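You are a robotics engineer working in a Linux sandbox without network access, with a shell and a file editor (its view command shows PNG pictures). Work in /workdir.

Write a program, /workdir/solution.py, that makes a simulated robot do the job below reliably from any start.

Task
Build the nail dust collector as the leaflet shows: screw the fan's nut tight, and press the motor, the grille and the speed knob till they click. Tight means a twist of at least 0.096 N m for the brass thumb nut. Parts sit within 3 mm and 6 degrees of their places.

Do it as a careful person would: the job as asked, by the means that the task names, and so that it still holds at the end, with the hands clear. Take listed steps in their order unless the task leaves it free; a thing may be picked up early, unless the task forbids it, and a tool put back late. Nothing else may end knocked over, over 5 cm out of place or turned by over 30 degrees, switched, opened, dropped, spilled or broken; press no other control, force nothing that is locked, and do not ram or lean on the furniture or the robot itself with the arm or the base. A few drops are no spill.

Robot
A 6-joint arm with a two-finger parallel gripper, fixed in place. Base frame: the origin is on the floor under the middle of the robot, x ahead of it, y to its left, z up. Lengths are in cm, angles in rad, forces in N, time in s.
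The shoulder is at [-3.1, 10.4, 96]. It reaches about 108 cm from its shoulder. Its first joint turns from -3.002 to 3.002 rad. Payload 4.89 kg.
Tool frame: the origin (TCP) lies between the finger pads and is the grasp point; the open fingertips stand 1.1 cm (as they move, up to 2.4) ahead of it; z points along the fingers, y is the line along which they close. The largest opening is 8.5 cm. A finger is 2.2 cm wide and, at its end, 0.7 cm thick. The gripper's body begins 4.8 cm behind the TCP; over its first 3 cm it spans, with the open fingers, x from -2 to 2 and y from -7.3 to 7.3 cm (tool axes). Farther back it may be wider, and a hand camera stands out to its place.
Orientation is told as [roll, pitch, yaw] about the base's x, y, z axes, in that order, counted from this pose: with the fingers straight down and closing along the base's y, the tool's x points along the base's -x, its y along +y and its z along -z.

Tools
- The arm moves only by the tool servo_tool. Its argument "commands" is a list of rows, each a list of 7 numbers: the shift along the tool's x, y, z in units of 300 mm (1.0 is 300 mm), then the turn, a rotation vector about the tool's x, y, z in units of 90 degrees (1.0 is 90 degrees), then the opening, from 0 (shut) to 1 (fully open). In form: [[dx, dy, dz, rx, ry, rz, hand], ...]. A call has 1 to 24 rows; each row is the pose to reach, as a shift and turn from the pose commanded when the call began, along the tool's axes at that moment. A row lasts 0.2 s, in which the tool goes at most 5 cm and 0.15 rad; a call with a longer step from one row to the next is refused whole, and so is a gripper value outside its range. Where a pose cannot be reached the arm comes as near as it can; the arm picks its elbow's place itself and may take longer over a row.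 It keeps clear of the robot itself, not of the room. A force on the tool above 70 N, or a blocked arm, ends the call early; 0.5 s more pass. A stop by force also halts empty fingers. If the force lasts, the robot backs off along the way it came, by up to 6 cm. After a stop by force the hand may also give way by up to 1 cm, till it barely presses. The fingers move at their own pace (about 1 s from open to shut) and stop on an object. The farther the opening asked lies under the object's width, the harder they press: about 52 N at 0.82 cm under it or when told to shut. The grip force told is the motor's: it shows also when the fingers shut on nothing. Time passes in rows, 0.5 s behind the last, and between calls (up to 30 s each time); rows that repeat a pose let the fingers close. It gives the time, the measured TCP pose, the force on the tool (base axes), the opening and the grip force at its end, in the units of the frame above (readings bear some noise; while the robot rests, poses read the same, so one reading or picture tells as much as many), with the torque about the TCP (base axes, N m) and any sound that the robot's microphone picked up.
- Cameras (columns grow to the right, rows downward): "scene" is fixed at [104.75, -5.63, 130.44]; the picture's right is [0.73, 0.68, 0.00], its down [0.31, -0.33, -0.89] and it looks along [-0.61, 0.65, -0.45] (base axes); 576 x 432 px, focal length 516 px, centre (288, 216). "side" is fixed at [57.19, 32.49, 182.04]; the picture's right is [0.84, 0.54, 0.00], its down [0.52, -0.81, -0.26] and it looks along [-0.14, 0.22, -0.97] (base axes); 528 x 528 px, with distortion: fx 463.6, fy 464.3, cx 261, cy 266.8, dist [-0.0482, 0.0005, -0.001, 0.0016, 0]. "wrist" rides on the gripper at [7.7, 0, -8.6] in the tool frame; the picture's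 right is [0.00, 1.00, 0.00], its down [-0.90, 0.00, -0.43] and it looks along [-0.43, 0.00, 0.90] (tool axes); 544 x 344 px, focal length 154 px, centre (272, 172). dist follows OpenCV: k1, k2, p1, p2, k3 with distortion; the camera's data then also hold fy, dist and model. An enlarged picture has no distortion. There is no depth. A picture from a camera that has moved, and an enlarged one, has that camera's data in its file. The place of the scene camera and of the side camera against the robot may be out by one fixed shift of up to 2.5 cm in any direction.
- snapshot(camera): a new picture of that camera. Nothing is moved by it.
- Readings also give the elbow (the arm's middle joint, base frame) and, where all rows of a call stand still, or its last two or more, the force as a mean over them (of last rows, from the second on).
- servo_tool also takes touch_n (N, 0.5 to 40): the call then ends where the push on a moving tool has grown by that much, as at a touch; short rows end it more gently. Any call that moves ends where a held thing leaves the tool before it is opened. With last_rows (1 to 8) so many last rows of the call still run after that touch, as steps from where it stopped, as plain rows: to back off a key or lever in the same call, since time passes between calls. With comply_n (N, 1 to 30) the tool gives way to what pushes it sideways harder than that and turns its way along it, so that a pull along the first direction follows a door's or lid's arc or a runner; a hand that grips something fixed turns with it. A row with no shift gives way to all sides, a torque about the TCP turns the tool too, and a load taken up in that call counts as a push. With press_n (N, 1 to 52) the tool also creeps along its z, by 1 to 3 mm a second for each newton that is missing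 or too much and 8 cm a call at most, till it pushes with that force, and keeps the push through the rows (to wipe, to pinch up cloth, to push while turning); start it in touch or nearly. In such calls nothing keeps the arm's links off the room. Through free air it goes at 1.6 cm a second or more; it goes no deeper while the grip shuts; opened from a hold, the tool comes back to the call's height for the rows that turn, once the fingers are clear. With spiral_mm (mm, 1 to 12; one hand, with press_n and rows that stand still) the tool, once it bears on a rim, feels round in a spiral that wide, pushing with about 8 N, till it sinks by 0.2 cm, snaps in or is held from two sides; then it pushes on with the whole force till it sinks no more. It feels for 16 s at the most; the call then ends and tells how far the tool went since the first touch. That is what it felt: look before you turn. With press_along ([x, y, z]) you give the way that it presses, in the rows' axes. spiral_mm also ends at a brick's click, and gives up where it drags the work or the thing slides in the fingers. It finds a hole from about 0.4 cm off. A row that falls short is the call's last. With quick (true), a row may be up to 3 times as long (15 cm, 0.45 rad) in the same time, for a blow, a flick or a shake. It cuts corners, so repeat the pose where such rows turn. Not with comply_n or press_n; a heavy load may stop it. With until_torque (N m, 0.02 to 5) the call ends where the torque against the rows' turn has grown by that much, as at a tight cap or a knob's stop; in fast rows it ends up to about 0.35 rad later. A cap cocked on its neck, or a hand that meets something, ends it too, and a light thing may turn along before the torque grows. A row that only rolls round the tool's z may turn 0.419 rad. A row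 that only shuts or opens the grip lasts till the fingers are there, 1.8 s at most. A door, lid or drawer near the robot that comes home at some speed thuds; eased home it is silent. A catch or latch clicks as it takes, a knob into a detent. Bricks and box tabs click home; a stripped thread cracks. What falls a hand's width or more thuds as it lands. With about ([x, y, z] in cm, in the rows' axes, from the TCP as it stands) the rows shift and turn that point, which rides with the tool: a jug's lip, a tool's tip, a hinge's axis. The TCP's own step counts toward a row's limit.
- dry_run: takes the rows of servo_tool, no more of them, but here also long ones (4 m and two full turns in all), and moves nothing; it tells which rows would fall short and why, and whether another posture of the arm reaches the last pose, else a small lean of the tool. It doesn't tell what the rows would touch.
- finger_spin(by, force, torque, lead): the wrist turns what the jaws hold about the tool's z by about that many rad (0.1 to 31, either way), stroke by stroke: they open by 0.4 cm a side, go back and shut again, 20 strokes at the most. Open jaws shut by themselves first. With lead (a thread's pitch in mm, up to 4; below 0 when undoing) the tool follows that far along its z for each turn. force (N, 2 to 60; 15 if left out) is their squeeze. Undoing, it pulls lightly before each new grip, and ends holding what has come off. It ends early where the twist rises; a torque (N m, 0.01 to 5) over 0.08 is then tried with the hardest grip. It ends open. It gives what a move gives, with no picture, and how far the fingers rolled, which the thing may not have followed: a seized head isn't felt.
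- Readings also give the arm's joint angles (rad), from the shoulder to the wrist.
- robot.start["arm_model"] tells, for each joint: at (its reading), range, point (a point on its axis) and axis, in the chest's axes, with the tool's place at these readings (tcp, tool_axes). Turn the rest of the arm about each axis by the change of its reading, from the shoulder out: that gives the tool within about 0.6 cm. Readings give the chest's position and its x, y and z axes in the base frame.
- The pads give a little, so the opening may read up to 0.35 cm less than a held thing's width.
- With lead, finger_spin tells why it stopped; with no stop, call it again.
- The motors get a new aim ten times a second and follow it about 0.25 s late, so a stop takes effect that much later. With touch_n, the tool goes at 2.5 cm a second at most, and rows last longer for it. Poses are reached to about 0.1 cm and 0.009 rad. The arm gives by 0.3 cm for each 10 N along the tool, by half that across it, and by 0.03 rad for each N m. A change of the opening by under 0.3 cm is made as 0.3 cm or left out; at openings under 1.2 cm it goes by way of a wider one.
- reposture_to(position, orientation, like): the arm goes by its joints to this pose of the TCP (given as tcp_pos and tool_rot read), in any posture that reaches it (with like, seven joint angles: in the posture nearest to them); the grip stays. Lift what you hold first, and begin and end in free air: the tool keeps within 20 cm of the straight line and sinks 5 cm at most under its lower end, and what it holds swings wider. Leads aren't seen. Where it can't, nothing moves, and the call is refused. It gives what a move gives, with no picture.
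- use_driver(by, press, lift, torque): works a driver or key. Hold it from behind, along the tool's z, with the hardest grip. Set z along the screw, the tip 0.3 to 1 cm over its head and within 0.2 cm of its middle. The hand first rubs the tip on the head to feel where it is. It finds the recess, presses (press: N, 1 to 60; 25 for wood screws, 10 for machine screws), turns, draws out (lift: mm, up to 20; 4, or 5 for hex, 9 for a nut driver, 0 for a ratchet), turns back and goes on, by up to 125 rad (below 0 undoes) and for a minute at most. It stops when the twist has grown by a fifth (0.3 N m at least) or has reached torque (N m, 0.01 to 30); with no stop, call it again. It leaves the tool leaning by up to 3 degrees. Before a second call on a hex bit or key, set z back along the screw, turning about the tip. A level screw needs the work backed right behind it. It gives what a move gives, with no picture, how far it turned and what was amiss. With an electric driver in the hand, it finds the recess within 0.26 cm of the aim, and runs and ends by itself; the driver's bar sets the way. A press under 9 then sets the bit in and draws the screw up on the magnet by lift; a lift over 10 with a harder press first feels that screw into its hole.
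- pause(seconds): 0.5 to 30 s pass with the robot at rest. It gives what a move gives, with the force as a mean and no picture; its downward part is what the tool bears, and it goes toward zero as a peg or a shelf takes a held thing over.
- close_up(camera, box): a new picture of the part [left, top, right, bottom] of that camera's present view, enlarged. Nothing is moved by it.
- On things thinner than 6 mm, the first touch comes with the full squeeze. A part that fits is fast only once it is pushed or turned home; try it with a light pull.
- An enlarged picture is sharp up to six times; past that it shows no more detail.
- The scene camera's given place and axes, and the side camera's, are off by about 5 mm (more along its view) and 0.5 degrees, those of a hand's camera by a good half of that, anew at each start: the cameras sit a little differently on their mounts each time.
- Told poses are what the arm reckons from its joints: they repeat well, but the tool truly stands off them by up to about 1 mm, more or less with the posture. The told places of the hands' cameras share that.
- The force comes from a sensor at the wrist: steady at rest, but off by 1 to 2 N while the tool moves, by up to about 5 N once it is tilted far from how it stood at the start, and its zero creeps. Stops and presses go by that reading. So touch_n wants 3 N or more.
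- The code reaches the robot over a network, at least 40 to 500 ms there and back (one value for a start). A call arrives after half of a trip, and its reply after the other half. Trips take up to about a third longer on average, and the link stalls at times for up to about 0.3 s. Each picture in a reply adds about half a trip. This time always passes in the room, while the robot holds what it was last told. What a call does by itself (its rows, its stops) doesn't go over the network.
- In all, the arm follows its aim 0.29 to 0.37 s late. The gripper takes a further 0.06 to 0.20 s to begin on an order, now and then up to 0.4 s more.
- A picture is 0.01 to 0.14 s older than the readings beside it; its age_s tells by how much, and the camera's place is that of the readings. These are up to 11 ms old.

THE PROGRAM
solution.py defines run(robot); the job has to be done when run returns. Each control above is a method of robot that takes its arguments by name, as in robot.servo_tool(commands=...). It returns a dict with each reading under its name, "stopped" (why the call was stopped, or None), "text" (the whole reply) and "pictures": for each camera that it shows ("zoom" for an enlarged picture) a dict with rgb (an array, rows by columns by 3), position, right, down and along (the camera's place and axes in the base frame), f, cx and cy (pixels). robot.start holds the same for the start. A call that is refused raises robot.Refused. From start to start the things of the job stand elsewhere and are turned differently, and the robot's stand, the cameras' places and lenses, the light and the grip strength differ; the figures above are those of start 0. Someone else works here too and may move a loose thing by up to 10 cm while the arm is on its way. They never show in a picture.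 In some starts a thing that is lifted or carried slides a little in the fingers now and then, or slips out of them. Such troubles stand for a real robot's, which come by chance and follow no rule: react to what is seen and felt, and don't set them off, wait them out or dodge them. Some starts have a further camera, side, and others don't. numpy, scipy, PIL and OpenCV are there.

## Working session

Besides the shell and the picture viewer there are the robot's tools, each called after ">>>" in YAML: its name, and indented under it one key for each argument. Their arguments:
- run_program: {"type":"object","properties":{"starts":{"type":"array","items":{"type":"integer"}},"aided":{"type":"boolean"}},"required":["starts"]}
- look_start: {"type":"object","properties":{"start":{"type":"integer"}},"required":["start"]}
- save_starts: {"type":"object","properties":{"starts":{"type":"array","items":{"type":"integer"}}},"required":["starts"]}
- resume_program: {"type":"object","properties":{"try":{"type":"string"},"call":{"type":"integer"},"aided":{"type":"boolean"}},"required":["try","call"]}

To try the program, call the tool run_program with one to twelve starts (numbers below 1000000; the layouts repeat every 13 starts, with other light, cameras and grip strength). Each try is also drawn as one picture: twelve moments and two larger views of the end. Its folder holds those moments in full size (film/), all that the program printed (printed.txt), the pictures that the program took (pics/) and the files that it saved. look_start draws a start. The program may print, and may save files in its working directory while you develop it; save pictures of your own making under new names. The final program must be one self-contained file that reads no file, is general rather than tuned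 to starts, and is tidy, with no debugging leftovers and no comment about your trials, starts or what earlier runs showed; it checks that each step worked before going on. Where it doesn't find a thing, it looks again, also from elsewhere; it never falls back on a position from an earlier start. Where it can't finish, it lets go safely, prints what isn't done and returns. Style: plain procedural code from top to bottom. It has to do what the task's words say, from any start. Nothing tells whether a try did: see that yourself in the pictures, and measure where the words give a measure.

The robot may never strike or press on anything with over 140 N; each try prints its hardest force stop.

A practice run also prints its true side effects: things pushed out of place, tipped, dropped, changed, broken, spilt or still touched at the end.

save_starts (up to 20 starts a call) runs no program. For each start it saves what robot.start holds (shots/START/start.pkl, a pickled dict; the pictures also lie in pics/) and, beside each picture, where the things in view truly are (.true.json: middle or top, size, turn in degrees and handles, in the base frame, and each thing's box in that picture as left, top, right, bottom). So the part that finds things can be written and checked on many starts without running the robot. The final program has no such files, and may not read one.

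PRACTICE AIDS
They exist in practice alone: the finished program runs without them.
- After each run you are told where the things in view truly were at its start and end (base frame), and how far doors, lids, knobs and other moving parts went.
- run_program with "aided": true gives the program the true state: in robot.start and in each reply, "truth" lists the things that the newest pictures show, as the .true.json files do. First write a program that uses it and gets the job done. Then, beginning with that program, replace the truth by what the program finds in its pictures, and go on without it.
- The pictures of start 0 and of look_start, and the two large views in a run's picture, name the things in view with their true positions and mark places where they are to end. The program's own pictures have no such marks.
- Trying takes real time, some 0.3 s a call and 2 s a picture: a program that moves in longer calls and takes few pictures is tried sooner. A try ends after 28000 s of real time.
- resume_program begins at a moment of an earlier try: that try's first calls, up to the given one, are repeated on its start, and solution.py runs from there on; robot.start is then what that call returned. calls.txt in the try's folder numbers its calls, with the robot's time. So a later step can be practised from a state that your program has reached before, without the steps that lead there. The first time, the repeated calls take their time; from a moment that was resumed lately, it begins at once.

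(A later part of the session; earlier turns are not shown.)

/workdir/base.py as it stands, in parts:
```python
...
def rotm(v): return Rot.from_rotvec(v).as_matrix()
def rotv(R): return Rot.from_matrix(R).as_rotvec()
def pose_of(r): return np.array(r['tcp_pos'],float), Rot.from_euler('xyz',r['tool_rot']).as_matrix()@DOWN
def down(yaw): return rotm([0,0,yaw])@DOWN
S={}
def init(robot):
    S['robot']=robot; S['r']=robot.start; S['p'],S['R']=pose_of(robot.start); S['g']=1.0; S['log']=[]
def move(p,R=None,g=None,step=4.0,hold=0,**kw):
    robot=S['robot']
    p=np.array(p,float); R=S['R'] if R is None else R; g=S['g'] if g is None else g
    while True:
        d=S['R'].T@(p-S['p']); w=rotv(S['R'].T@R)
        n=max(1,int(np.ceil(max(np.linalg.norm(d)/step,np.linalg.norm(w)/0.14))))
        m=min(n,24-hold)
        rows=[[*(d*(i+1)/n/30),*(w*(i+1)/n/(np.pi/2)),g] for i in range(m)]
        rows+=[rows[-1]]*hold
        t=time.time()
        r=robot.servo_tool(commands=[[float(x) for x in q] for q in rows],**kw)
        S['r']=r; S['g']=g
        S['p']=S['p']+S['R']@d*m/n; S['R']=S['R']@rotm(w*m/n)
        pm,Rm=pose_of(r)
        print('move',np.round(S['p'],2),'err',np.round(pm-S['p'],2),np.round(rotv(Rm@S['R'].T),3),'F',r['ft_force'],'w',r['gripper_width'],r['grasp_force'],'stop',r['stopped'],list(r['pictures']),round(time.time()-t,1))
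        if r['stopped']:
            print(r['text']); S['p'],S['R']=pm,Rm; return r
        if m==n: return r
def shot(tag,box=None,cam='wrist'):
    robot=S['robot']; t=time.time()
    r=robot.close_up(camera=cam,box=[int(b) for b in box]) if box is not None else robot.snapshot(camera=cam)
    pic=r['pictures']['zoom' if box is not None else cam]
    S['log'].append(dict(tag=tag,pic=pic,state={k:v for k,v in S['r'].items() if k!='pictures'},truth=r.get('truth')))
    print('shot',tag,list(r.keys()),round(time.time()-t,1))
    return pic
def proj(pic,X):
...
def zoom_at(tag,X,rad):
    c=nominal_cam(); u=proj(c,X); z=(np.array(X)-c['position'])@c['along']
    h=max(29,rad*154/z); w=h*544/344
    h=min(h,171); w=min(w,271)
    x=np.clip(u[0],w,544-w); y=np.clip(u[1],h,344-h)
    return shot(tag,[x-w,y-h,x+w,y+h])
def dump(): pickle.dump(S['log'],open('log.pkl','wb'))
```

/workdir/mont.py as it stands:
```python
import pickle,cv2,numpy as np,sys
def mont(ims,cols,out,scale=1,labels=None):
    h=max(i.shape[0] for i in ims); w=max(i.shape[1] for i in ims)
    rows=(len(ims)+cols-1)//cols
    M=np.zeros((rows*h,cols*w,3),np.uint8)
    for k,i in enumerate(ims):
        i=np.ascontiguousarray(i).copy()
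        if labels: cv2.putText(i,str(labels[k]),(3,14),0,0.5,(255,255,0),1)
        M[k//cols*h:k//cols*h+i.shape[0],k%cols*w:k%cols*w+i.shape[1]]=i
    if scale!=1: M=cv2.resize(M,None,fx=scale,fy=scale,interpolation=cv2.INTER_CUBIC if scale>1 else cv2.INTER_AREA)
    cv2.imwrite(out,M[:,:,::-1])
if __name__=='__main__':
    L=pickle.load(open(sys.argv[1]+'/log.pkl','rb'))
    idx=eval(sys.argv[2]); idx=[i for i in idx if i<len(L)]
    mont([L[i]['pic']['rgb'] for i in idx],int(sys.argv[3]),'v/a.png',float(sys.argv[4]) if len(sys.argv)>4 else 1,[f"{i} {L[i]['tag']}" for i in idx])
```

View /workdir/v/a.png

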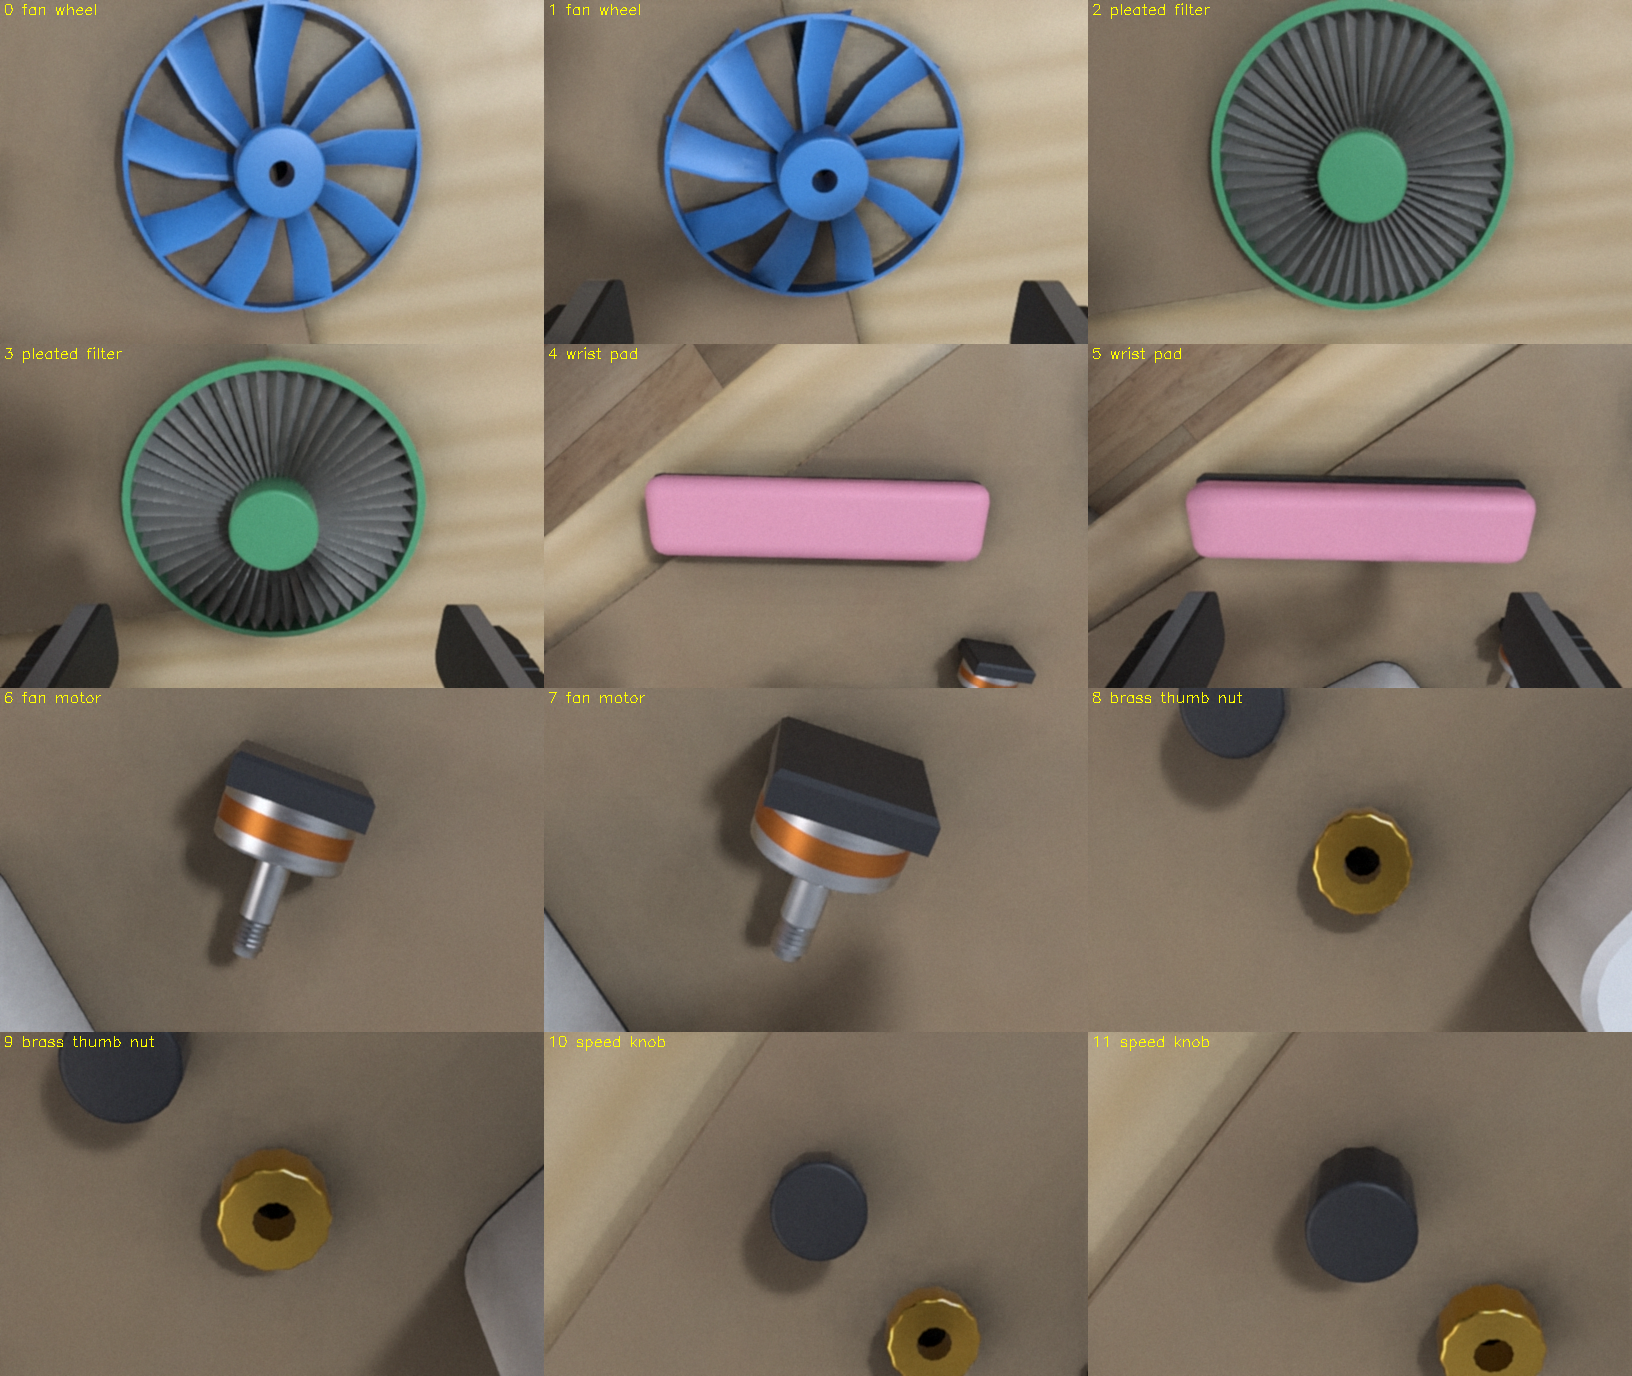

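```bash
cd /workdir; python3 mont.py runs/003_start2 "range(12,20)" 3; grep -n "move" runs/003_start2/printed.txt | cut -c1-150 | head -16; python3 -c "
import pickle
L=pickle.load(open('runs/003_start2/log.pkl','rb'))
print(L[-1]['truth'])
print({k:v for k,v in L[-1]['pic'].items() if k!='rgb'})
print(L[-1]['state']['text'])
print(L[-7]['state']['text'])
print(L[-6]['state']['text'])
"
```

```text
1:move [ 39.    20.59 102.36] err [-0.01  0.01  0.02] [0. 0. 0.] F [0.1, -0.5, 0.2] w 8.52 0.1 stop None [] 0.5
15:move [16.31 50.12 88.8 ] err [-0.1  -0.01  0.  ] [0.    0.002 0.   ] F [0.5, -0.3, -0.3] w 8.52 0.2 stop None [] 1.5
17:move [15.5 46.2 83.8] err [-0.03 -0.01  0.06] [0.001 0.003 0.   ] F [0.3, 0.0, 0.1] w 8.52 0.1 stop None [] 0.8
19:move [15.5 46.2 89.8] err [-0.05 -0.02  0.  ] [0.002 0.002 0.   ] F [-0.1, 0.3, -0.5] w 8.52 0.1 stop None [] 0.6
20:move [16.93 68.35 88.8 ] err [-0.08 -0.01  0.05] [ 0.005 -0.001 -0.004] F [-0.3, -0.6, -0.3] w 8.52 0.0 stop None [] 1.1
22:move [16.3 64.4 83.8] err [-0.04  0.    0.07] [ 0.005 -0.001 -0.004] F [0.3, 0.2, 0.2] w 8.52 0.0 stop None [] 0.8
24:move [16.3 64.4 89.8] err [-0.06 -0.01  0.08] [ 0.005 -0.001 -0.004] F [0.5, 0.4, -0.3] w 8.52 0.1 stop None [] 0.6
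25:move [35.33 43.62 88.8 ] err [-0.02 -0.01  0.03] [ 0.004  0.002 -0.002] F [0.0, 0.2, 0.0] w 8.52 0.1 stop None [] 1.2
27:move [33.1 40.3 83.8] err [-0.02 -0.03  0.03] [ 0.004  0.002 -0.002] F [0.3, -0.2, -0.1] w 8.52 0.0 stop None [] 0.7
29:move [33.1 40.3 89.8] err [-0.02 -0.03  0.04] [ 0.004  0.002 -0.002] F [-0.2, -0.5, -0.4] w 8.52 0.1 stop None [] 0.6
30:move [32.4  56.32 88.8 ] err [-0.07  0.03  0.07] [ 0.001 -0.003  0.   ] F [0.3, -0.4, -0.2] w 8.52 0.0 stop None [] 0.9
32:move [30.7 52.7 83.8] err [-0.05  0.02 -0.01] [ 0.001 -0.003  0.   ] F [0.4, 0.3, -0.3] w 8.52 0.0 stop None [] 0.8
34:move [30.7 52.7 89.8] err [-0.06  0.03  0.03] [ 0.002 -0.003  0.   ] F [0.4, -0.3, 0.0] w 8.52 0.1 stop None [] 0.7
35:move [61.22 47.92 88.8 ] err [0.02 0.01 0.02] [ 0.002 -0.002  0.001] F [0.2, -0.3, 0.2] w 8.52 0.0 stop None [] 1.3
37:move [58.2 45.3 83.8] err [-0.07  0.06  0.04] [ 0.001 -0.001  0.001] F [0.2, 0.3, 0.1] w 8.52 0.2 stop None [] 0.8
39:move [58.2 45.3 89.8] err [-0.07  0.06  0.  ] [ 0.002 -0.002  0.001] F [-0.4, -0.2, -0.4] w 8.52 0.0 stop None [] 0.7
[{'name': 'fan wheel', 'centre': [15.5, 46.2, 75.6], 'size': [10.2, 10.1, 1.5], 'yaw': -55.0, 'tilt': 9, 'foot_top_z': [73.7, 77.4]}, {'name': 'finger guard', 'centre': [68.2, 63.4, 75.5], 'size': [11.9, 11.9, 1.5], 'yaw': -66.0, 'tilt': 0, 'foot_top_z': [74.8, 76.3]}, {'name': 'pleated filter', 'centre': [16.3, 64.4, 76.0], 'size': [11.8, 11.8, 2.4], 'yaw': -172.0, 'tilt': 0, 'foot_top_z': [74.8, 77.2]}, {'name': 'wrist pad', 'centre': [33.1, 40.3, 76.0], 'size': [15.0, 3.4, 2.5], 'yaw': -35.0, 'tilt': 0, 'foot_top_z': [74.8, 77.3]}, {'name': 'fan motor', 'centre': [30.7, 52.7, 76.3], 'size': [3.0, 3.0, 4.3], 'yaw': 46.0, 'tilt': 91, 'foot_top_z': [74.7, 77.8]}, {'name': 'brass thumb nut', 'centre': [58.2, 45.3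, 75.3], 'size': [2.1, 2.1, 1.1], 'yaw': 160.0, 'tilt': 0, 'foot_top_z': [74.8, 75.9]}, {'name': 'top grille', 'centre': [74.6, 42.5, 75.9], 'size': [12.9, 12.9, 2.2], 'yaw': 10.0, 'tilt': 7, 'foot_top_z': [73.8, 78.0]}, {'name': 'speed knob', 'centre': [57.4, 41.1, 75.7], 'size': [2.0, 2.0, 1.9], 'yaw': 161.0, 'tilt': 0, 'foot_top_z': [74.8, 76.7]}, {'name': 'dust collector housing', 'centre': [47.0, 58.4, 78.4], 'size': [20.0, 18.8, 7.2], 'yaw': 0.0, 'tilt': 0, 'foot_top_z': [74.8, 82.0]}, {'name': 'brown parts board', 'centre': [47.0, 53.5, 74.4], 'size': [63.0, 31.0, 0.8], 'yaw': 0.0, 'tilt': 0, 'foot_top_z': [74.0, 74.8]}, {'name': 'dust collector leaflet', 'centre': [52.0, 88.0, 87.3], 'size': [42.0, 19.3, 26.5], 'yaw': 1.0, 'tilt': 0, 'foot_top_z': [74.0, 100.5]}]
{'position': array([47.09, 56.54, 99.67]), 'right': array([-9.996e-01,  2.750e-02, -2.000e-04]), 'down': array([0.0247, 0.8998, 0.4356]), 'along': array([ 0.0121,  0.4354, -0.9001]), 'f': 397.2, 'cx': 268.1, 'cy': 271.3, 'age_s': 0.051}
time: 57.6
tcp_pos: [47.31, 64.32, 91.06]
tool_rot: [-0.002, -0.005, 1.544]
ft_force: [0.5, -0.4, -0.2]
mean force: [0.28, -0.1, -0.01]
torque: [0.06, 0.07, 0.0]
gripper_width: 8.52
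grasp_force: 0.2
joint angles: [0.822, 0.721, 0.0, 1.182, 1.908, 1.567, -0.723]
elbow: [24.61, 21.0, 127.91]
joints allow a turn about the tool's z of: [3.665, -2.269]
chest position: [0.01, -0.0, 96.01]
chest axes: [[1.0, 0.0, 0.0], [0.0, 1.0, 0.0], [0.0, 0.0, 1.0]]
time: 43.1
tcp_pos: [74.6, 42.56, 83.82]
tool_rot: [-0.004, -0.002, 0.557]
ft_force: [0.3, 0.3, 0.2]
mean force: [0.25, 0.11, -0.12]
torque: [-0.04, 0.06, 0.01]
gripper_width: 8.52
grasp_force: 0.0
joint angles: [0.389, 0.895, 0.0, 1.056, 1.955, 1.574, -0.168]
elbow: [36.41, 13.22, 122.6]
joints allow a turn about the tool's z of: [3.142, -2.793]
chest position: [0.01, -0.0, 96.01]
chest axes: [[1.0, 0.0, 0.0], [0.0, 1.0, 0.0], [0.0, 0.0, 1.0]]
time: 47.2
tcp_pos: [71.26, 63.4, 88.94]
tool_rot: [-0.002, -0.003, 0.766]
ft_force: [0.5, -0.4, -0.3]
torque: [0.03, 0.08, 0.0]
gripper_width: 8.52
grasp_force: 0.0
joint angles: [0.623, 1.351, 0.0, 0.017, 1.374, 1.573, -0.143]
elbow: [39.28, 24.79, 105.21]
out of reach, approached as far as the arm can: row 7 (row 7: joint 3 at its end (1 is at the shoulder); short by 3.0 cm and 0.035 rad)
joints allow a turn about the tool's z of: [3.142, -2.793]
chest position: [0.01, -0.0, 96.01]
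chest axes: [[1.0, 0.0001, 0.0], [-0.0001, 1.0, 0.0], [0.0, 0.0, 1.0]]
```

View /workdir/v/a.png

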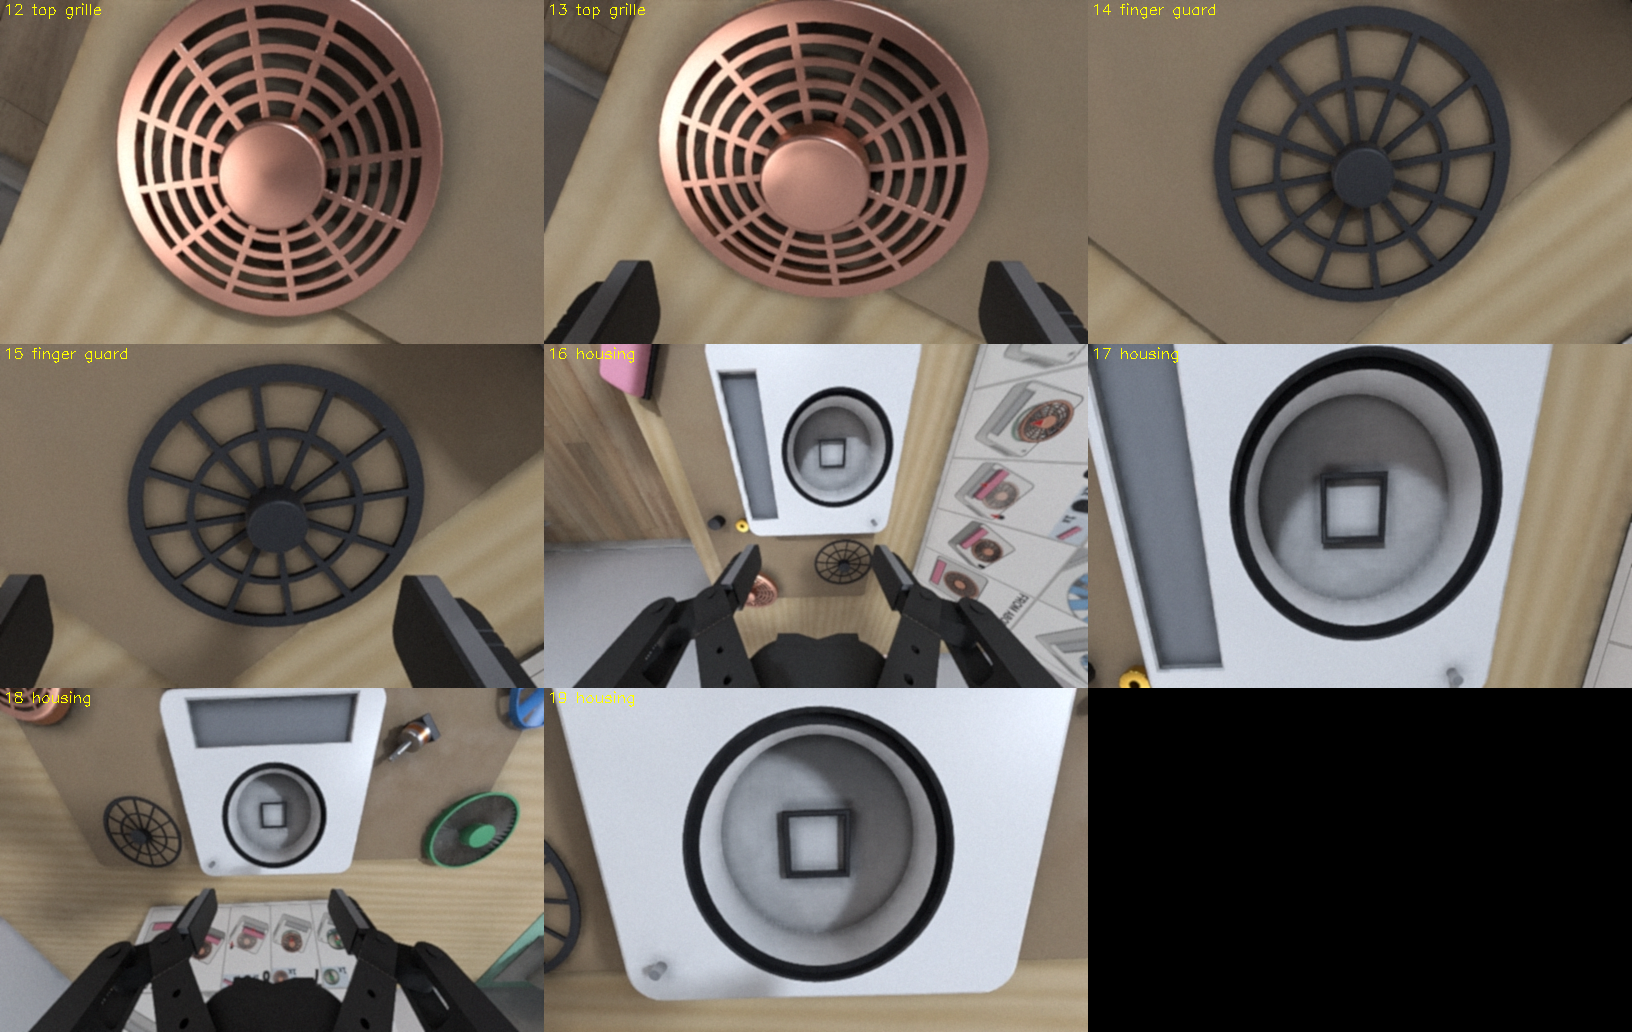

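```bash
cd /workdir; python3 - <<'EOF'
s=open('base.py').read()
s=s.replace("""    while True:
        d=""","""    while True:
        S['p'],S['R']=pose_of(S['r'])
        d=""")
s=s.replace("print('move',","if VERB: print('move',").replace("S={}","S={}; VERB=True").replace("    print('shot',tag,list(r.keys()),round(time.time()-t,1))\n","")
s+='''
def look(X,dist,az,lean):
    """camera at dist from X, seeing it in direction az, lean from vertical; tool pitched so X is 15 deg above the axis"""
    e=np.array([np.cos(az),np.sin(az),0]); ax=np.array([np.sin(az),-np.cos(az),0])
    v=e*np.sin(lean)+np.array([0,0,-np.cos(lean)])
    R=rotm(ax*(lean-np.radians(15)))@down(az)
    c=np.array(X)-v*dist
    return move(c-R@[7.7,0,-8.6],R,hold=3)
'''
open('base.py','w').write(s)
EOF
cat base.py > solution.py; cat >> solution.py <<'EOF'
def run(robot):
    init(robot)
    T={t['name']:t for t in robot.start['truth']}
    c=np.array([47,60.5,81.]); d=np.radians
    for az,lean,dist in ((0,0,20),(0,35,20),(45,0,26),(45,40,20),(90,0,20),(90,35,20),(135,0,20),(180,0,20),(180,25,20),(-45,15,20),(-90,0,20)):
        if az==-45: look(c,24,d(70),0)
        look(c,dist,d(az),d(lean)); zoom_at('housing',c+[0,-2,0],12); zoom_at('well',c-[0,0,2],7);  zoom_at('socket',c-[0,0,5],3); zoom_at('pin',c+[8,5.3,0.5],1)
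        if az in (0,90): zoom_at('recess',c+[0,-8.5,0],8)
    look(c,24,d(0),0)
    for g in (1,0.6,0.42,0.36,0.25,0):
        move(c+[-6,-1,3],down(d(90)),g=g,hold=8)
        shot('fingers'); shot('fingers',[272-91,225-58,272+91,225+58])
    move(S['p']+[0,0,10],g=1,hold=5)
    for name,rad,azs in (('fan wheel',6,(90,150)),('pleated filter',7,(90,140)),('wrist pad',8,(55,140)),('fan motor',3,(45,120)),('brass thumb nut',2,(0,60)),('speed knob',2,(0,60)),('top grille',7,(0,60)),('finger guard',7,(20,75))):
        c=np.array(T[name]['centre'])
        for az,lean in ((azs[0],10),(azs[0],55),(azs[1],55)):
            look(c,21,d(az),d(lean)); zoom_at(name,c,rad)
        look(c,28,d(50),d(30))
    dump()
EOF
```

```text
(no output)
```

>>> run_program:
  starts: [2]
  aided: true

```text
start 2: the program ran to its end; ended at 183 s after 136 calls; force stops 0; side effects: none; picture: runs/004_start2/film.png
truly, at the start (base frame, cm): fan wheel middle [15.5, 46.2, 75.6], turned -55.0 degrees; finger guard middle [68.2, 63.4, 75.5], turned -66.0 degrees; pleated filter middle [16.3, 64.4, 76.0], turned -172.0 degrees; wrist pad middle [33.1, 40.3, 76.0], turned -35.0 degrees; fan motor middle [30.7, 52.7, 76.3], turned 46.0 degrees; brass thumb nut middle [58.2, 45.3, 75.3], turned 160.0 degrees; top grille middle [74.6, 42.5, 75.9], turned 10.0 degrees; speed knob middle [57.4, 41.1, 75.7], turned 161.0 degrees; brown parts board middle [47.0, 53.5, 74.4], turned 0.0 degrees
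truly, at the end (base frame, cm): fan wheel middle [15.5, 46.2, 75.6], turned -55.0 degrees; finger guard middle [68.2, 63.4, 75.5], turned -66.0 degrees; pleated filter middle [16.3, 64.4, 76.0], turned -172.0 degrees; wrist pad middle [33.1, 40.3, 76.0], turned -35.0 degrees; fan motor middle [30.7, 52.7, 76.3], turned 46.0 degrees; brass thumb nut middle [58.2, 45.3, 75.3], turned 160.0 degrees; top grille middle [74.6, 42.5, 75.9], turned 10.0 degrees; speed knob middle [57.4, 41.1, 75.7], turned 161.0 degrees; dust collector housing middle [47.0, 58.4, 78.4], turned 0.0 degrees; brown parts board middle [47.0, 53.5, 74.4], turned 0.0 degrees; dust collector leaflet middle [52.0, 88.0, 87.3], turned 1.0 degrees
] 1.8
move [30.31 36.98 93.93] err [ 0.01 -0.01 -0.06] [-0.002 -0.002  0.005] F [-0.1, 0.1, -0.4] w 8.52 0.1 stop None [] 1.8
move [33.02 55.02 87.74] err [-0.02 -0.01  0.03] [ 0.001  0.006 -0.002] F [0.2, -0.6, -0.5] w 8.52 0.1 stop None [] 1.4
move [26.62 48.62 86.71] err [-0.01  0.01  0.01] [-0.002 -0.002  0.002] F [-0.2, 1.1, -0.9] w 8.52 0.0 stop None [] 1.5
move [33.59 47.7  86.71] err [ 0.05 -0.01 -0.05] [ 0.002  0.005 -0.001] F [2.6, 1.1, -2.4] w 8.52 0.0 stop None [] 1.7
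move [27.91 49.38 94.23] err [-0.06  0.    0.02] [-0.003 -0.007  0.002] F [0.2, 0.3, -0.1] w 8.52 0.1 stop None [] 1.8
move [61.47 45.3  86.74] err [-0.07 -0.06 -0.14] [ 0.002  0.004 -0.   ] F [0.2, 0.1, -0.4] w 8.52 0.1 stop None [] 1.7
move [52.42 45.3  85.71] err [0.07 0.02 0.04] [-0.002 -0.002  0.001] F [-2.4, 0.0, 0.1] w 8.52 0.1 stop None [] 1.4
move [55.31 40.3  85.71] err [-0.04  0.01  0.06] [ 0.007 -0.001 -0.001] F [0.1, 1.2, -0.8] w 8.52 0.0 stop None [] 1.6
move [55.41 41.98 93.23] err [ 0.05  0.   -0.13] [-0.004  0.003 -0.004] F [-0.1, -0.6, -0.6] w 8.52 0.0 stop None [] 1.2
move [60.67 41.1  87.14] err [-0.01  0.01  0.05] [-0.005 -0.     0.002] F [0.2, -0.5, -0.3] w 8.52 0.0 stop None [] 1.4
move [51.62 41.1  86.11] err [ 0.04  0.05 -0.04] [0.002 0.001 0.003] F [-2.3, 0.0, 0.5] w 8.52 0.0 stop None [] 1.4
move [54.51 36.1  86.11] err [-0.02 -0.04  0.06] [ 0.001 -0.002 -0.004] F [-0.2, 0.9, -0.7] w 8.52 0.1 stop None [] 1.5
move [54.61 37.78 93.63] err [-0.01 -0.02 -0.05] [ 0.001  0.001 -0.001] F [0.0, 0.1, 0.1] w 8.52 0.1 stop None [] 1.1
move [77.87 42.5  87.34] err [-0.05  0.07  0.05] [ 0.003 -0.001  0.005] F [0.2, -0.2, 0.0] w 8.52 0.1 stop None [] 1.3
move [68.82 42.5  86.31] err [ 0.07 -0.02 -0.01] [-0.002 -0.004 -0.006] F [-2.4, 0.1, 0.6] w 8.52 0.1 stop None [] 1.2
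move [71.71 37.5  86.31] err [0.03 0.03 0.03] [0.006 0.003 0.001] F [0.1, 1.5, -0.8] w 8.52 0.0 stop None [] 1.4
move [71.81 39.18 93.83] err [-0.03  0.05 -0.06] [-0.004 -0.003  0.006] F [-0.3, 0.6, -0.3] w 8.52 0.1 stop None [] 1.1
move [71.28 64.52 86.94] err [-0.11 -2.52  0.56] [ 0.018 -0.032  0.046] F [0.4, -0.6, -0.4] w 8.52 0.0 stop None [] 1.1
move [62.77 61.42 85.91] err [-0.01 -0.03  0.04] [0.001 0.003 0.001] F [-1.4, 0.3, 0.1] w 8.52 0.0 stop None [] 1.4
move [66.71 57.82 85.91] err [ 0.02 -0.06 -0.03] [ 0.003 -0.002 -0.001] F [0.8, 2.0, -1.0] w 8.52 0.0 stop None [] 1.5
move [65.41 60.08 93.43] err [ 0.04  0.08 -0.02] [-0.001  0.001 -0.002] F [-0.1, -0.1, -0.5] w 8.52 0.0 stop None [] 1.1
```

```bash
cd /workdir; python3 -c "
import pickle
L=pickle.load(open('runs/004_start2/log.pkl','rb'))
print([(i,l['tag']) for i,l in enumerate(L)])
"; python3 mont.py runs/004_start2 "[5,6,7,8,14,15,16,23,24,25,26,2]" 3
```

```text
[(0, 'housing'), (1, 'well'), (2, 'socket'), (3, 'pin'), (4, 'recess'), (5, 'housing'), (6, 'well'), (7, 'socket'), (8, 'pin'), (9, 'recess'), (10, 'housing'), (11, 'well'), (12, 'socket'), (13, 'pin'), (14, 'housing'), (15, 'well'), (16, 'socket'), (17, 'pin'), (18, 'housing'), (19, 'well'), (20, 'socket'), (21, 'pin'), (22, 'recess'), (23, 'housing'), (24, 'well'), (25, 'socket'), (26, 'pin'), (27, 'recess'), (28, 'housing'), (29, 'well'), (30, 'socket'), (31, 'pin'), (32, 'housing'), (33, 'well'), (34, 'socket'), (35, 'pin'), (36, 'housing'), (37, 'well'), (38, 'socket'), (39, 'pin'), (40, 'housing'), (41, 'well'), (42, 'socket'), (43, 'pin'), (44, 'housing'), (45, 'well'), (46, 'socket'), (47, 'pin'), (48, 'fingers'), (49, 'fingers'), (50, 'fingers'), (51, 'fingers'), (52, 'fingers'), (53, 'fingers'), (54, 'fingers'), (55, 'fingers'), (56,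 'fingers'), (57, 'fingers'), (58, 'fingers'), (59, 'fingers'), (60, 'fan wheel'), (61, 'fan wheel'), (62, 'fan wheel'), (63, 'pleated filter'), (64, 'pleated filter'), (65, 'pleated filter'), (66, 'wrist pad'), (67, 'wrist pad'), (68, 'wrist pad'), (69, 'fan motor'), (70, 'fan motor'), (71, 'fan motor'), (72, 'brass thumb nut'), (73, 'brass thumb nut'), (74, 'brass thumb nut'), (75, 'speed knob'), (76, 'speed knob'), (77, 'speed knob'), (78, 'top grille'), (79, 'top grille'), (80, 'top grille'), (81, 'finger guard'), (82, 'finger guard'), (83, 'finger guard')]
```

View /workdir/v/a.png

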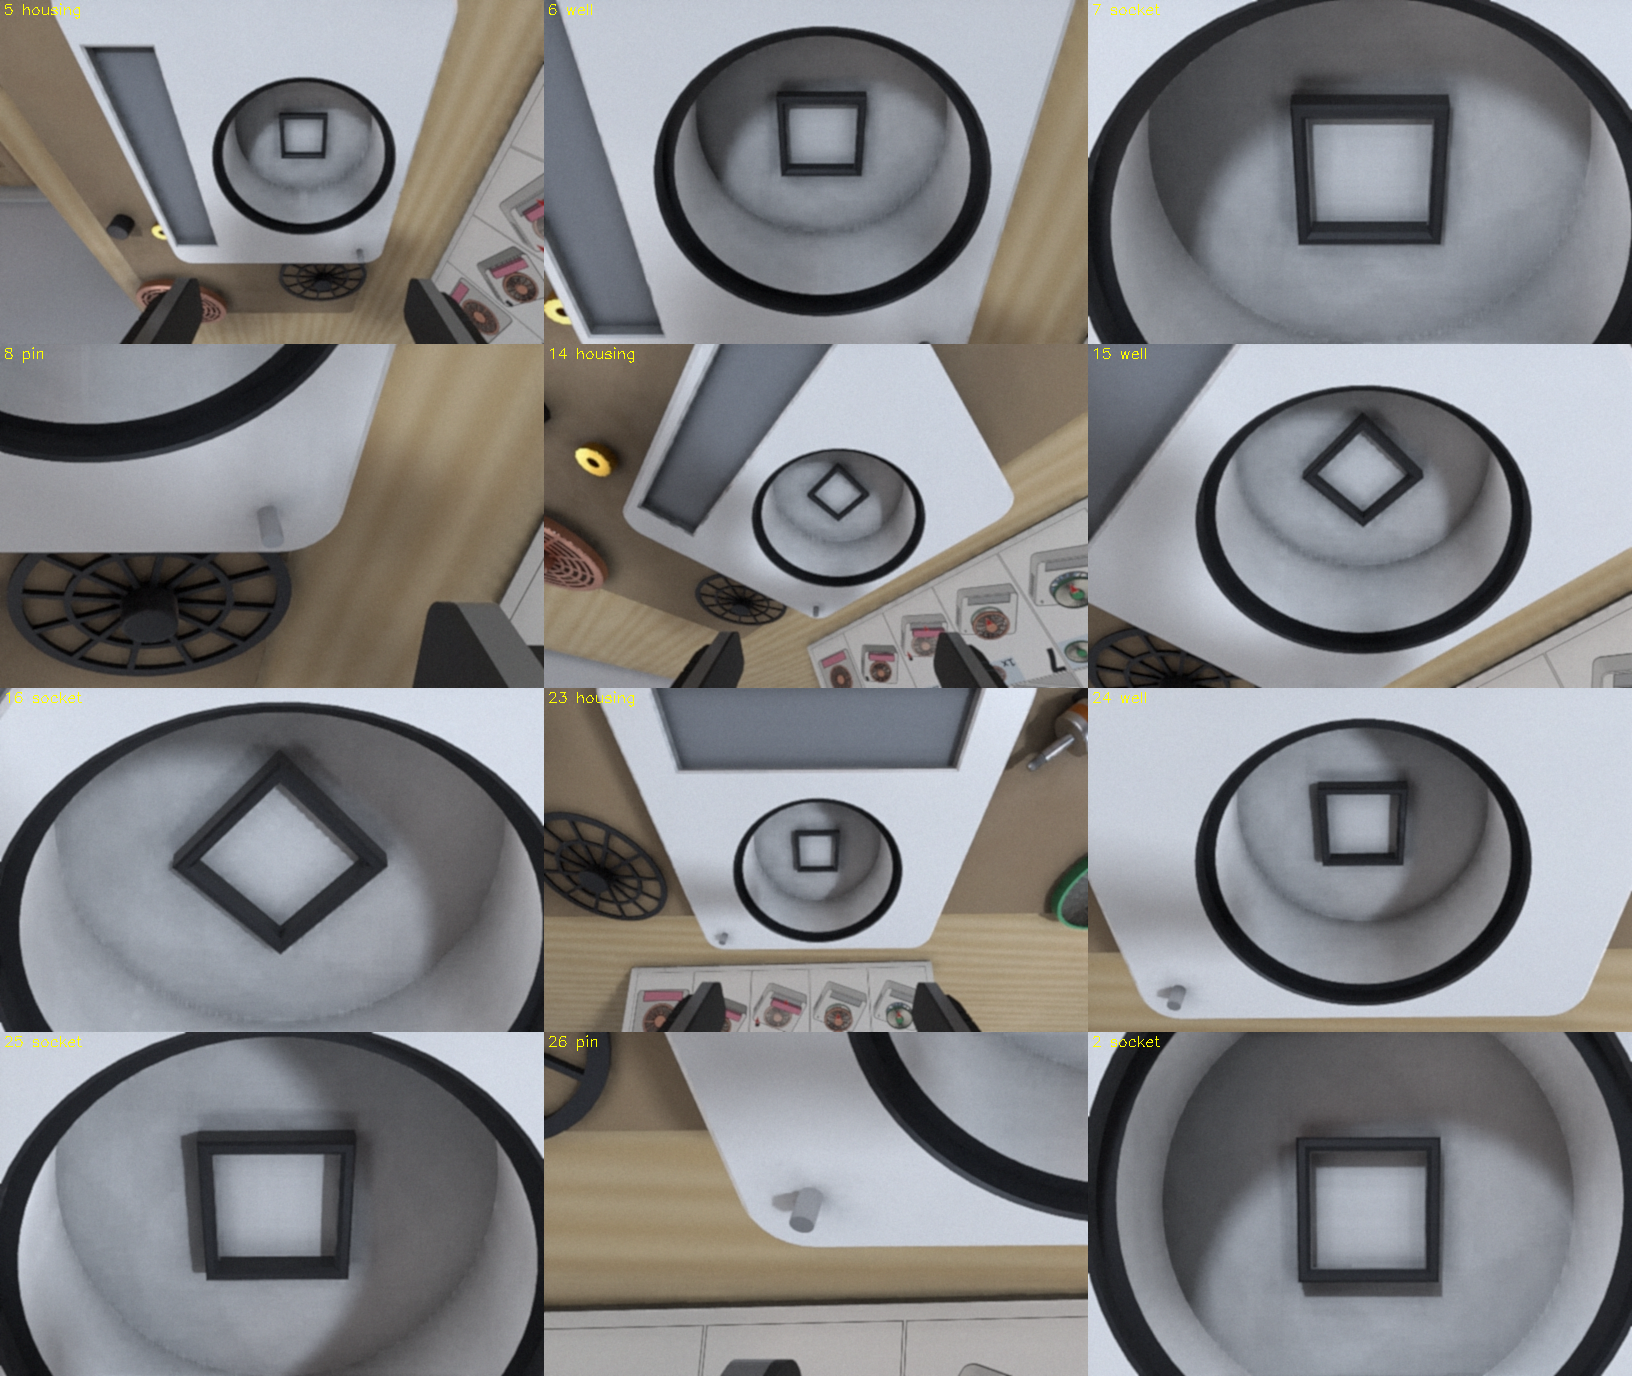

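```bash
cd /workdir; python3 mont.py runs/004_start2 "[49,52,53,59,61,64,68,70,71,74,77,79,80,82,62]" 3
```

```text
(no output)
```

View /workdir/v/a.png

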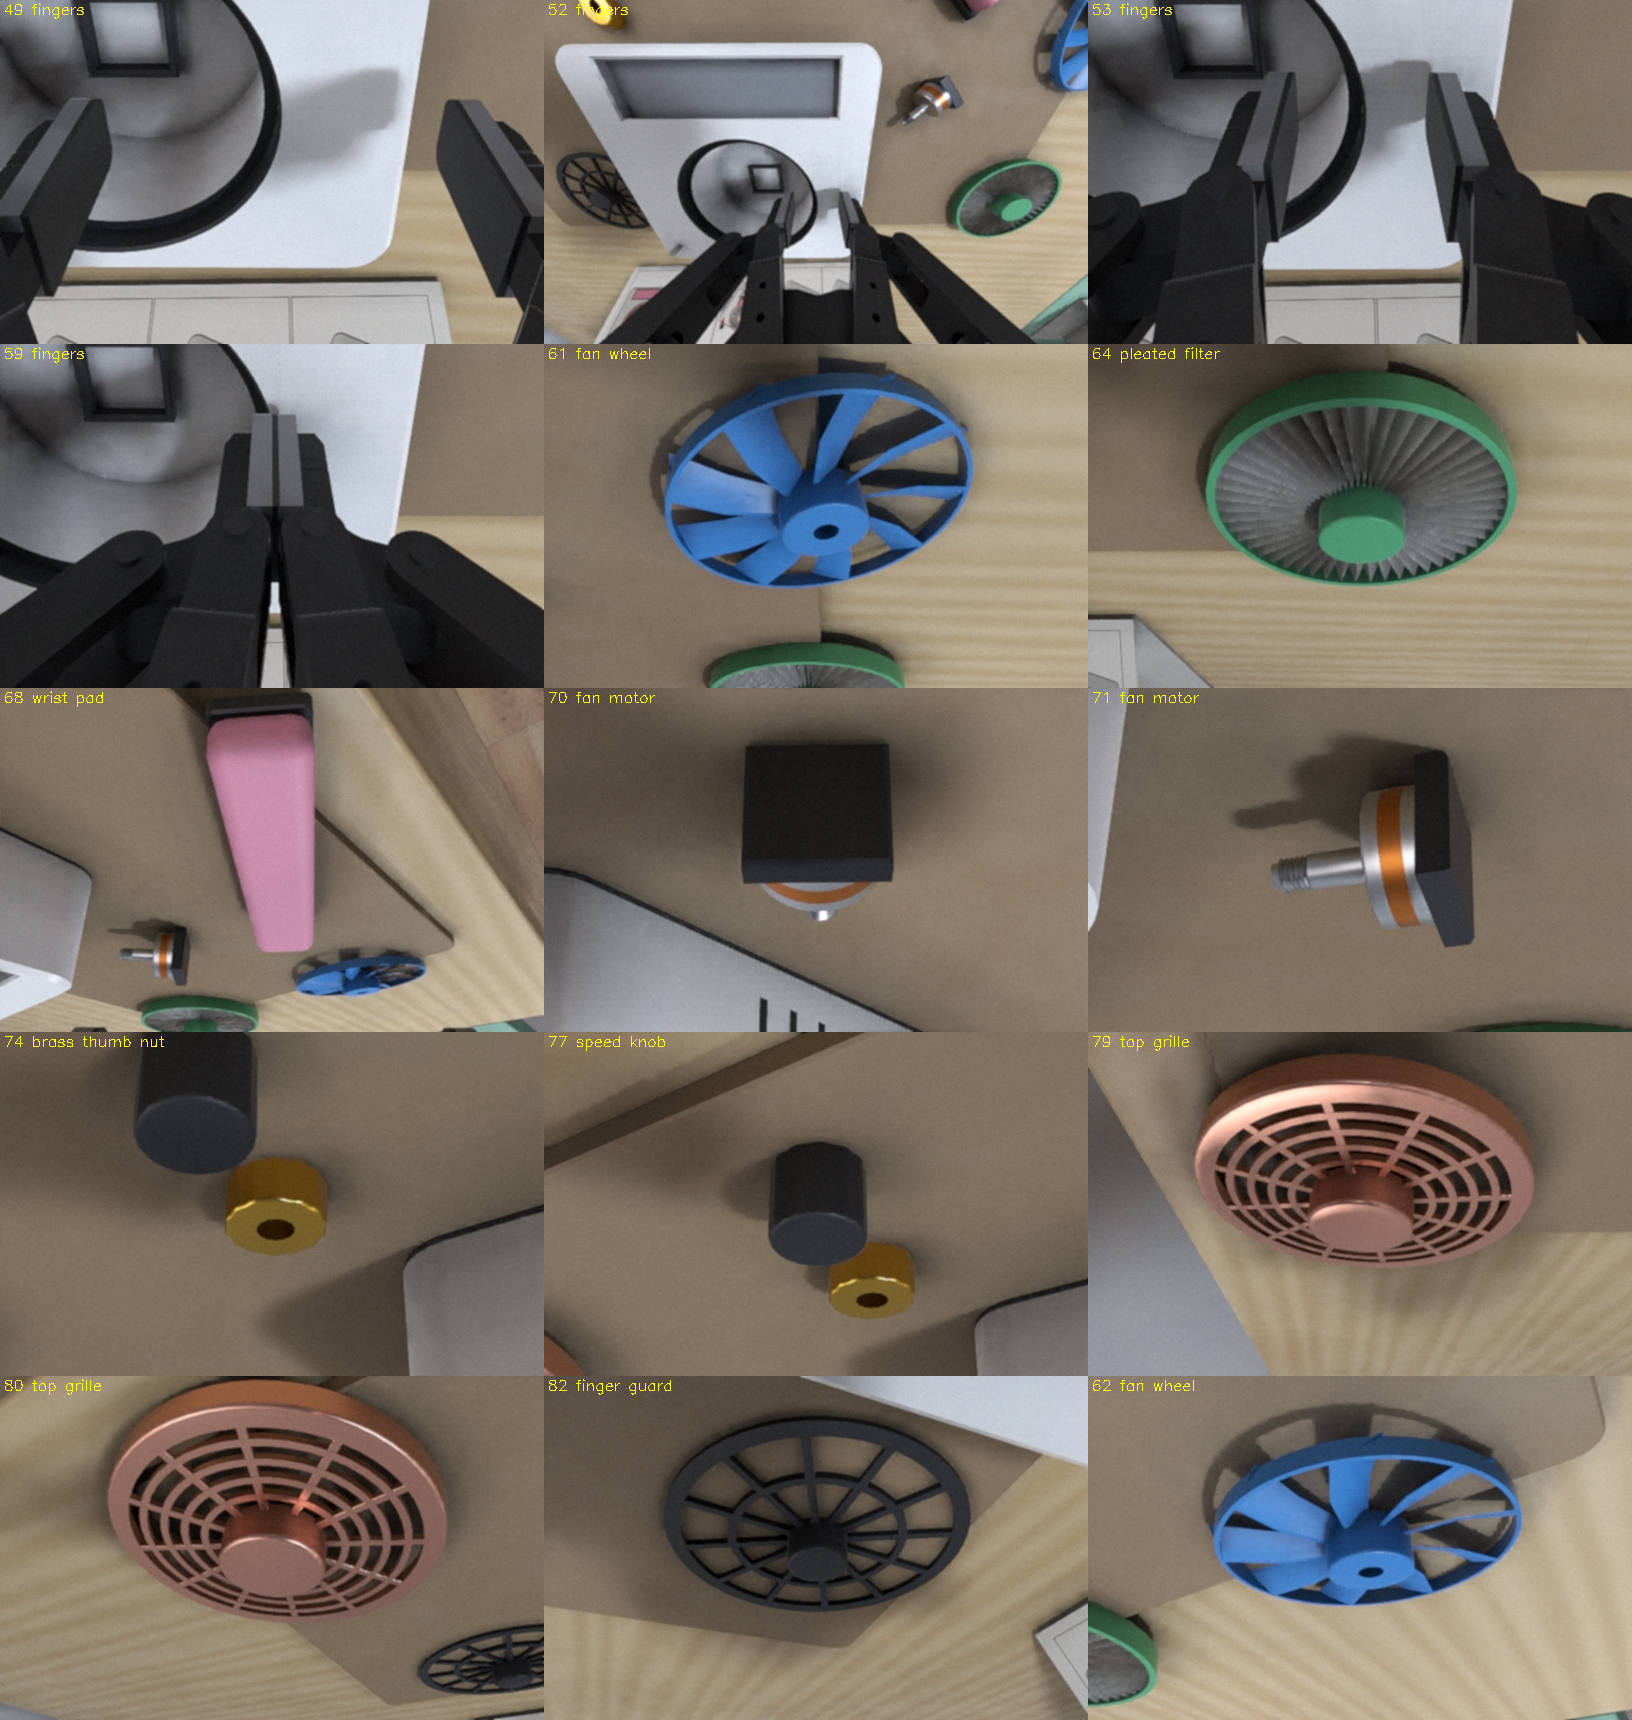

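```bash
cd /workdir
python3 - <<'EOF'
import pickle,numpy as np
from base import *
L=pickle.load(open('runs/004_start2/log.pkl','rb'))
C=[];M=[]
for l in L:
    p,R=pose_of(l['state']); pic=l['pic']
    C.append(R.T@(pic['position']-p)); M.append(R.T@np.array([pic['right'],pic['down'],pic['along']]).T)
C=np.array(C); M=np.array(M)
print(C.mean(0),C.std(0)); print(M.mean(0),M.std(0))
print(np.round(C[:12],3))
print([(l['pic']['f'],l['pic']['cx'],l['pic']['cy']) for l in L[46:52]])
for l in L[48:60:2]: print(l['state']['gripper_width'])
EOF
```

```text
[ 7.66195386 -0.01173443 -8.67726451] [0.0496455  0.0553497  0.02413564]
[[-1.09786036e-03 -9.02918990e-01 -4.29827691e-01]
 [ 1.00000398e+00 -1.13394167e-03 -1.50221267e-04]
 [-3.50889257e-04 -4.29837256e-01  9.02911503e-01]] [[6.21833845e-04 4.13739023e-04 8.63771638e-04]
 [2.08361354e-05 6.49139517e-04 8.51982882e-04]
 [8.73981049e-04 8.60920441e-04 4.04581455e-04]]
[[ 7.622 -0.09  -8.657]
 [ 7.624 -0.09  -8.666]
 [ 7.624 -0.09  -8.666]
 [ 7.624 -0.09  -8.666]
 [ 7.624 -0.09  -8.666]
 [ 7.623 -0.087 -8.669]
 [ 7.627 -0.087 -8.659]
 [ 7.627 -0.087 -8.659]
 [ 7.627 -0.087 -8.659]
 [ 7.623 -0.087 -8.669]
 [ 7.703 -0.039 -8.63 ]
 [ 7.71  -0.032 -8.628]]
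[(911.1, 277.9, 343.5), (911.1, -124.2, 609.6), (154.1, 272.0, 172.0), (456.9, 272.0, 14.8), (154.1, 272.0, 172.0), (456.9, 272.0, 14.8)]
8.52
5.12
3.64
3.04
2.12
0.0
```

```bash
cd /workdir; python3 - <<'EOF'
import pickle,numpy as np
from base import *
from scipy.optimize import least_squares
np.set_printoptions(precision=4,suppress=True,linewidth=150)
for run in ('003','004'):
    L=pickle.load(open(f'runs/{run}_start2/log.pkl','rb'))
    def res(x):
        out=[]
        for l in L:
            p,R=pose_of(l['state']); pic=l['pic']
            Rc=np.array([pic['right'],pic['down'],pic['along']]).T
            a=x[9]; M=np.array([[0,-np.cos(a),-np.sin(a)],[1,0,0],[0,-np.sin(a),np.cos(a)]])
            Rt=Rc@M.T
            out.append(np.r_[pic['position']-Rt@x[:3]-p-x[3:6], 30*(rotv(Rt@R.T)-x[6:9])])
        return np.array(out)
    s=least_squares(lambda x:res(x).ravel(),[7.7,0,-8.6,0,0,0,0,0,0,.445])
    print(s.x,res(s.x).std(0))
print(res(s.x)[::4])
EOF
```

```text
[ 7.6282  0.0046 -8.6104 -0.0059 -0.0971  0.0502 -0.0002  0.0012 -0.0007  0.4449] [0.0152 0.0103 0.0171 0.0191 0.0185 0.0195]
[ 7.6281 -0.0068 -8.6615 -0.0147 -0.0832  0.0061 -0.0001  0.0011 -0.0011  0.4446] [0.0173 0.0128 0.0172 0.0183 0.016  0.0187]
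[[ 0.0104 -0.0099 -0.0172 -0.0013 -0.0037 -0.016 ]
 [ 0.0115 -0.011  -0.0068 -0.0043 -0.0066 -0.0163]
 [ 0.0134 -0.0049 -0.0139  0.0173 -0.0124  0.005 ]
 [-0.0308 -0.0017 -0.0195 -0.0008 -0.0191  0.0078]
 [ 0.0089 -0.0089 -0.0108 -0.0231  0.002   0.0132]
 [-0.0185 -0.0005 -0.0023  0.039   0.0127 -0.0203]
 [-0.0199  0.0086  0.0057 -0.0189  0.0148 -0.0049]
 [ 0.0149 -0.0011  0.0125 -0.018  -0.0108  0.0127]
 [-0.0083  0.0204  0.0074 -0.0101  0.0294 -0.0135]
 [ 0.0089 -0.0129  0.0409  0.0077 -0.0052  0.0016]
 [ 0.0008 -0.0003  0.0021  0.0177 -0.0049 -0.0063]
 [-0.0073  0.0097 -0.0178  0.0078 -0.0151  0.0281]
 [-0.0064  0.0139  0.0154 -0.022  -0.0231 -0.0297]
 [-0.0173 -0.003  -0.0079 -0.0248  0.0048 -0.0228]
 [-0.0189 -0.0008 -0.0172 -0.0193  0.0133  0.0358]
 [-0.0067  0.0037  0.0255  0.0183  0.0126  0.0299]
 [-0.0027 -0.0134 -0.0237 -0.0143  0.0049  0.031 ]
 [ 0.0164  0.0283 -0.0012  0.0056  0.0313 -0.0088]
 [-0.0115  0.0072  0.0215  0.0105 -0.0142  0.0263]
 [-0.0003  0.0202 -0.0138 -0.0002  0.0291 -0.0171]
 [ 0.0259  0.0014 -0.0164 -0.0017 -0.0255  0.0065]]
```

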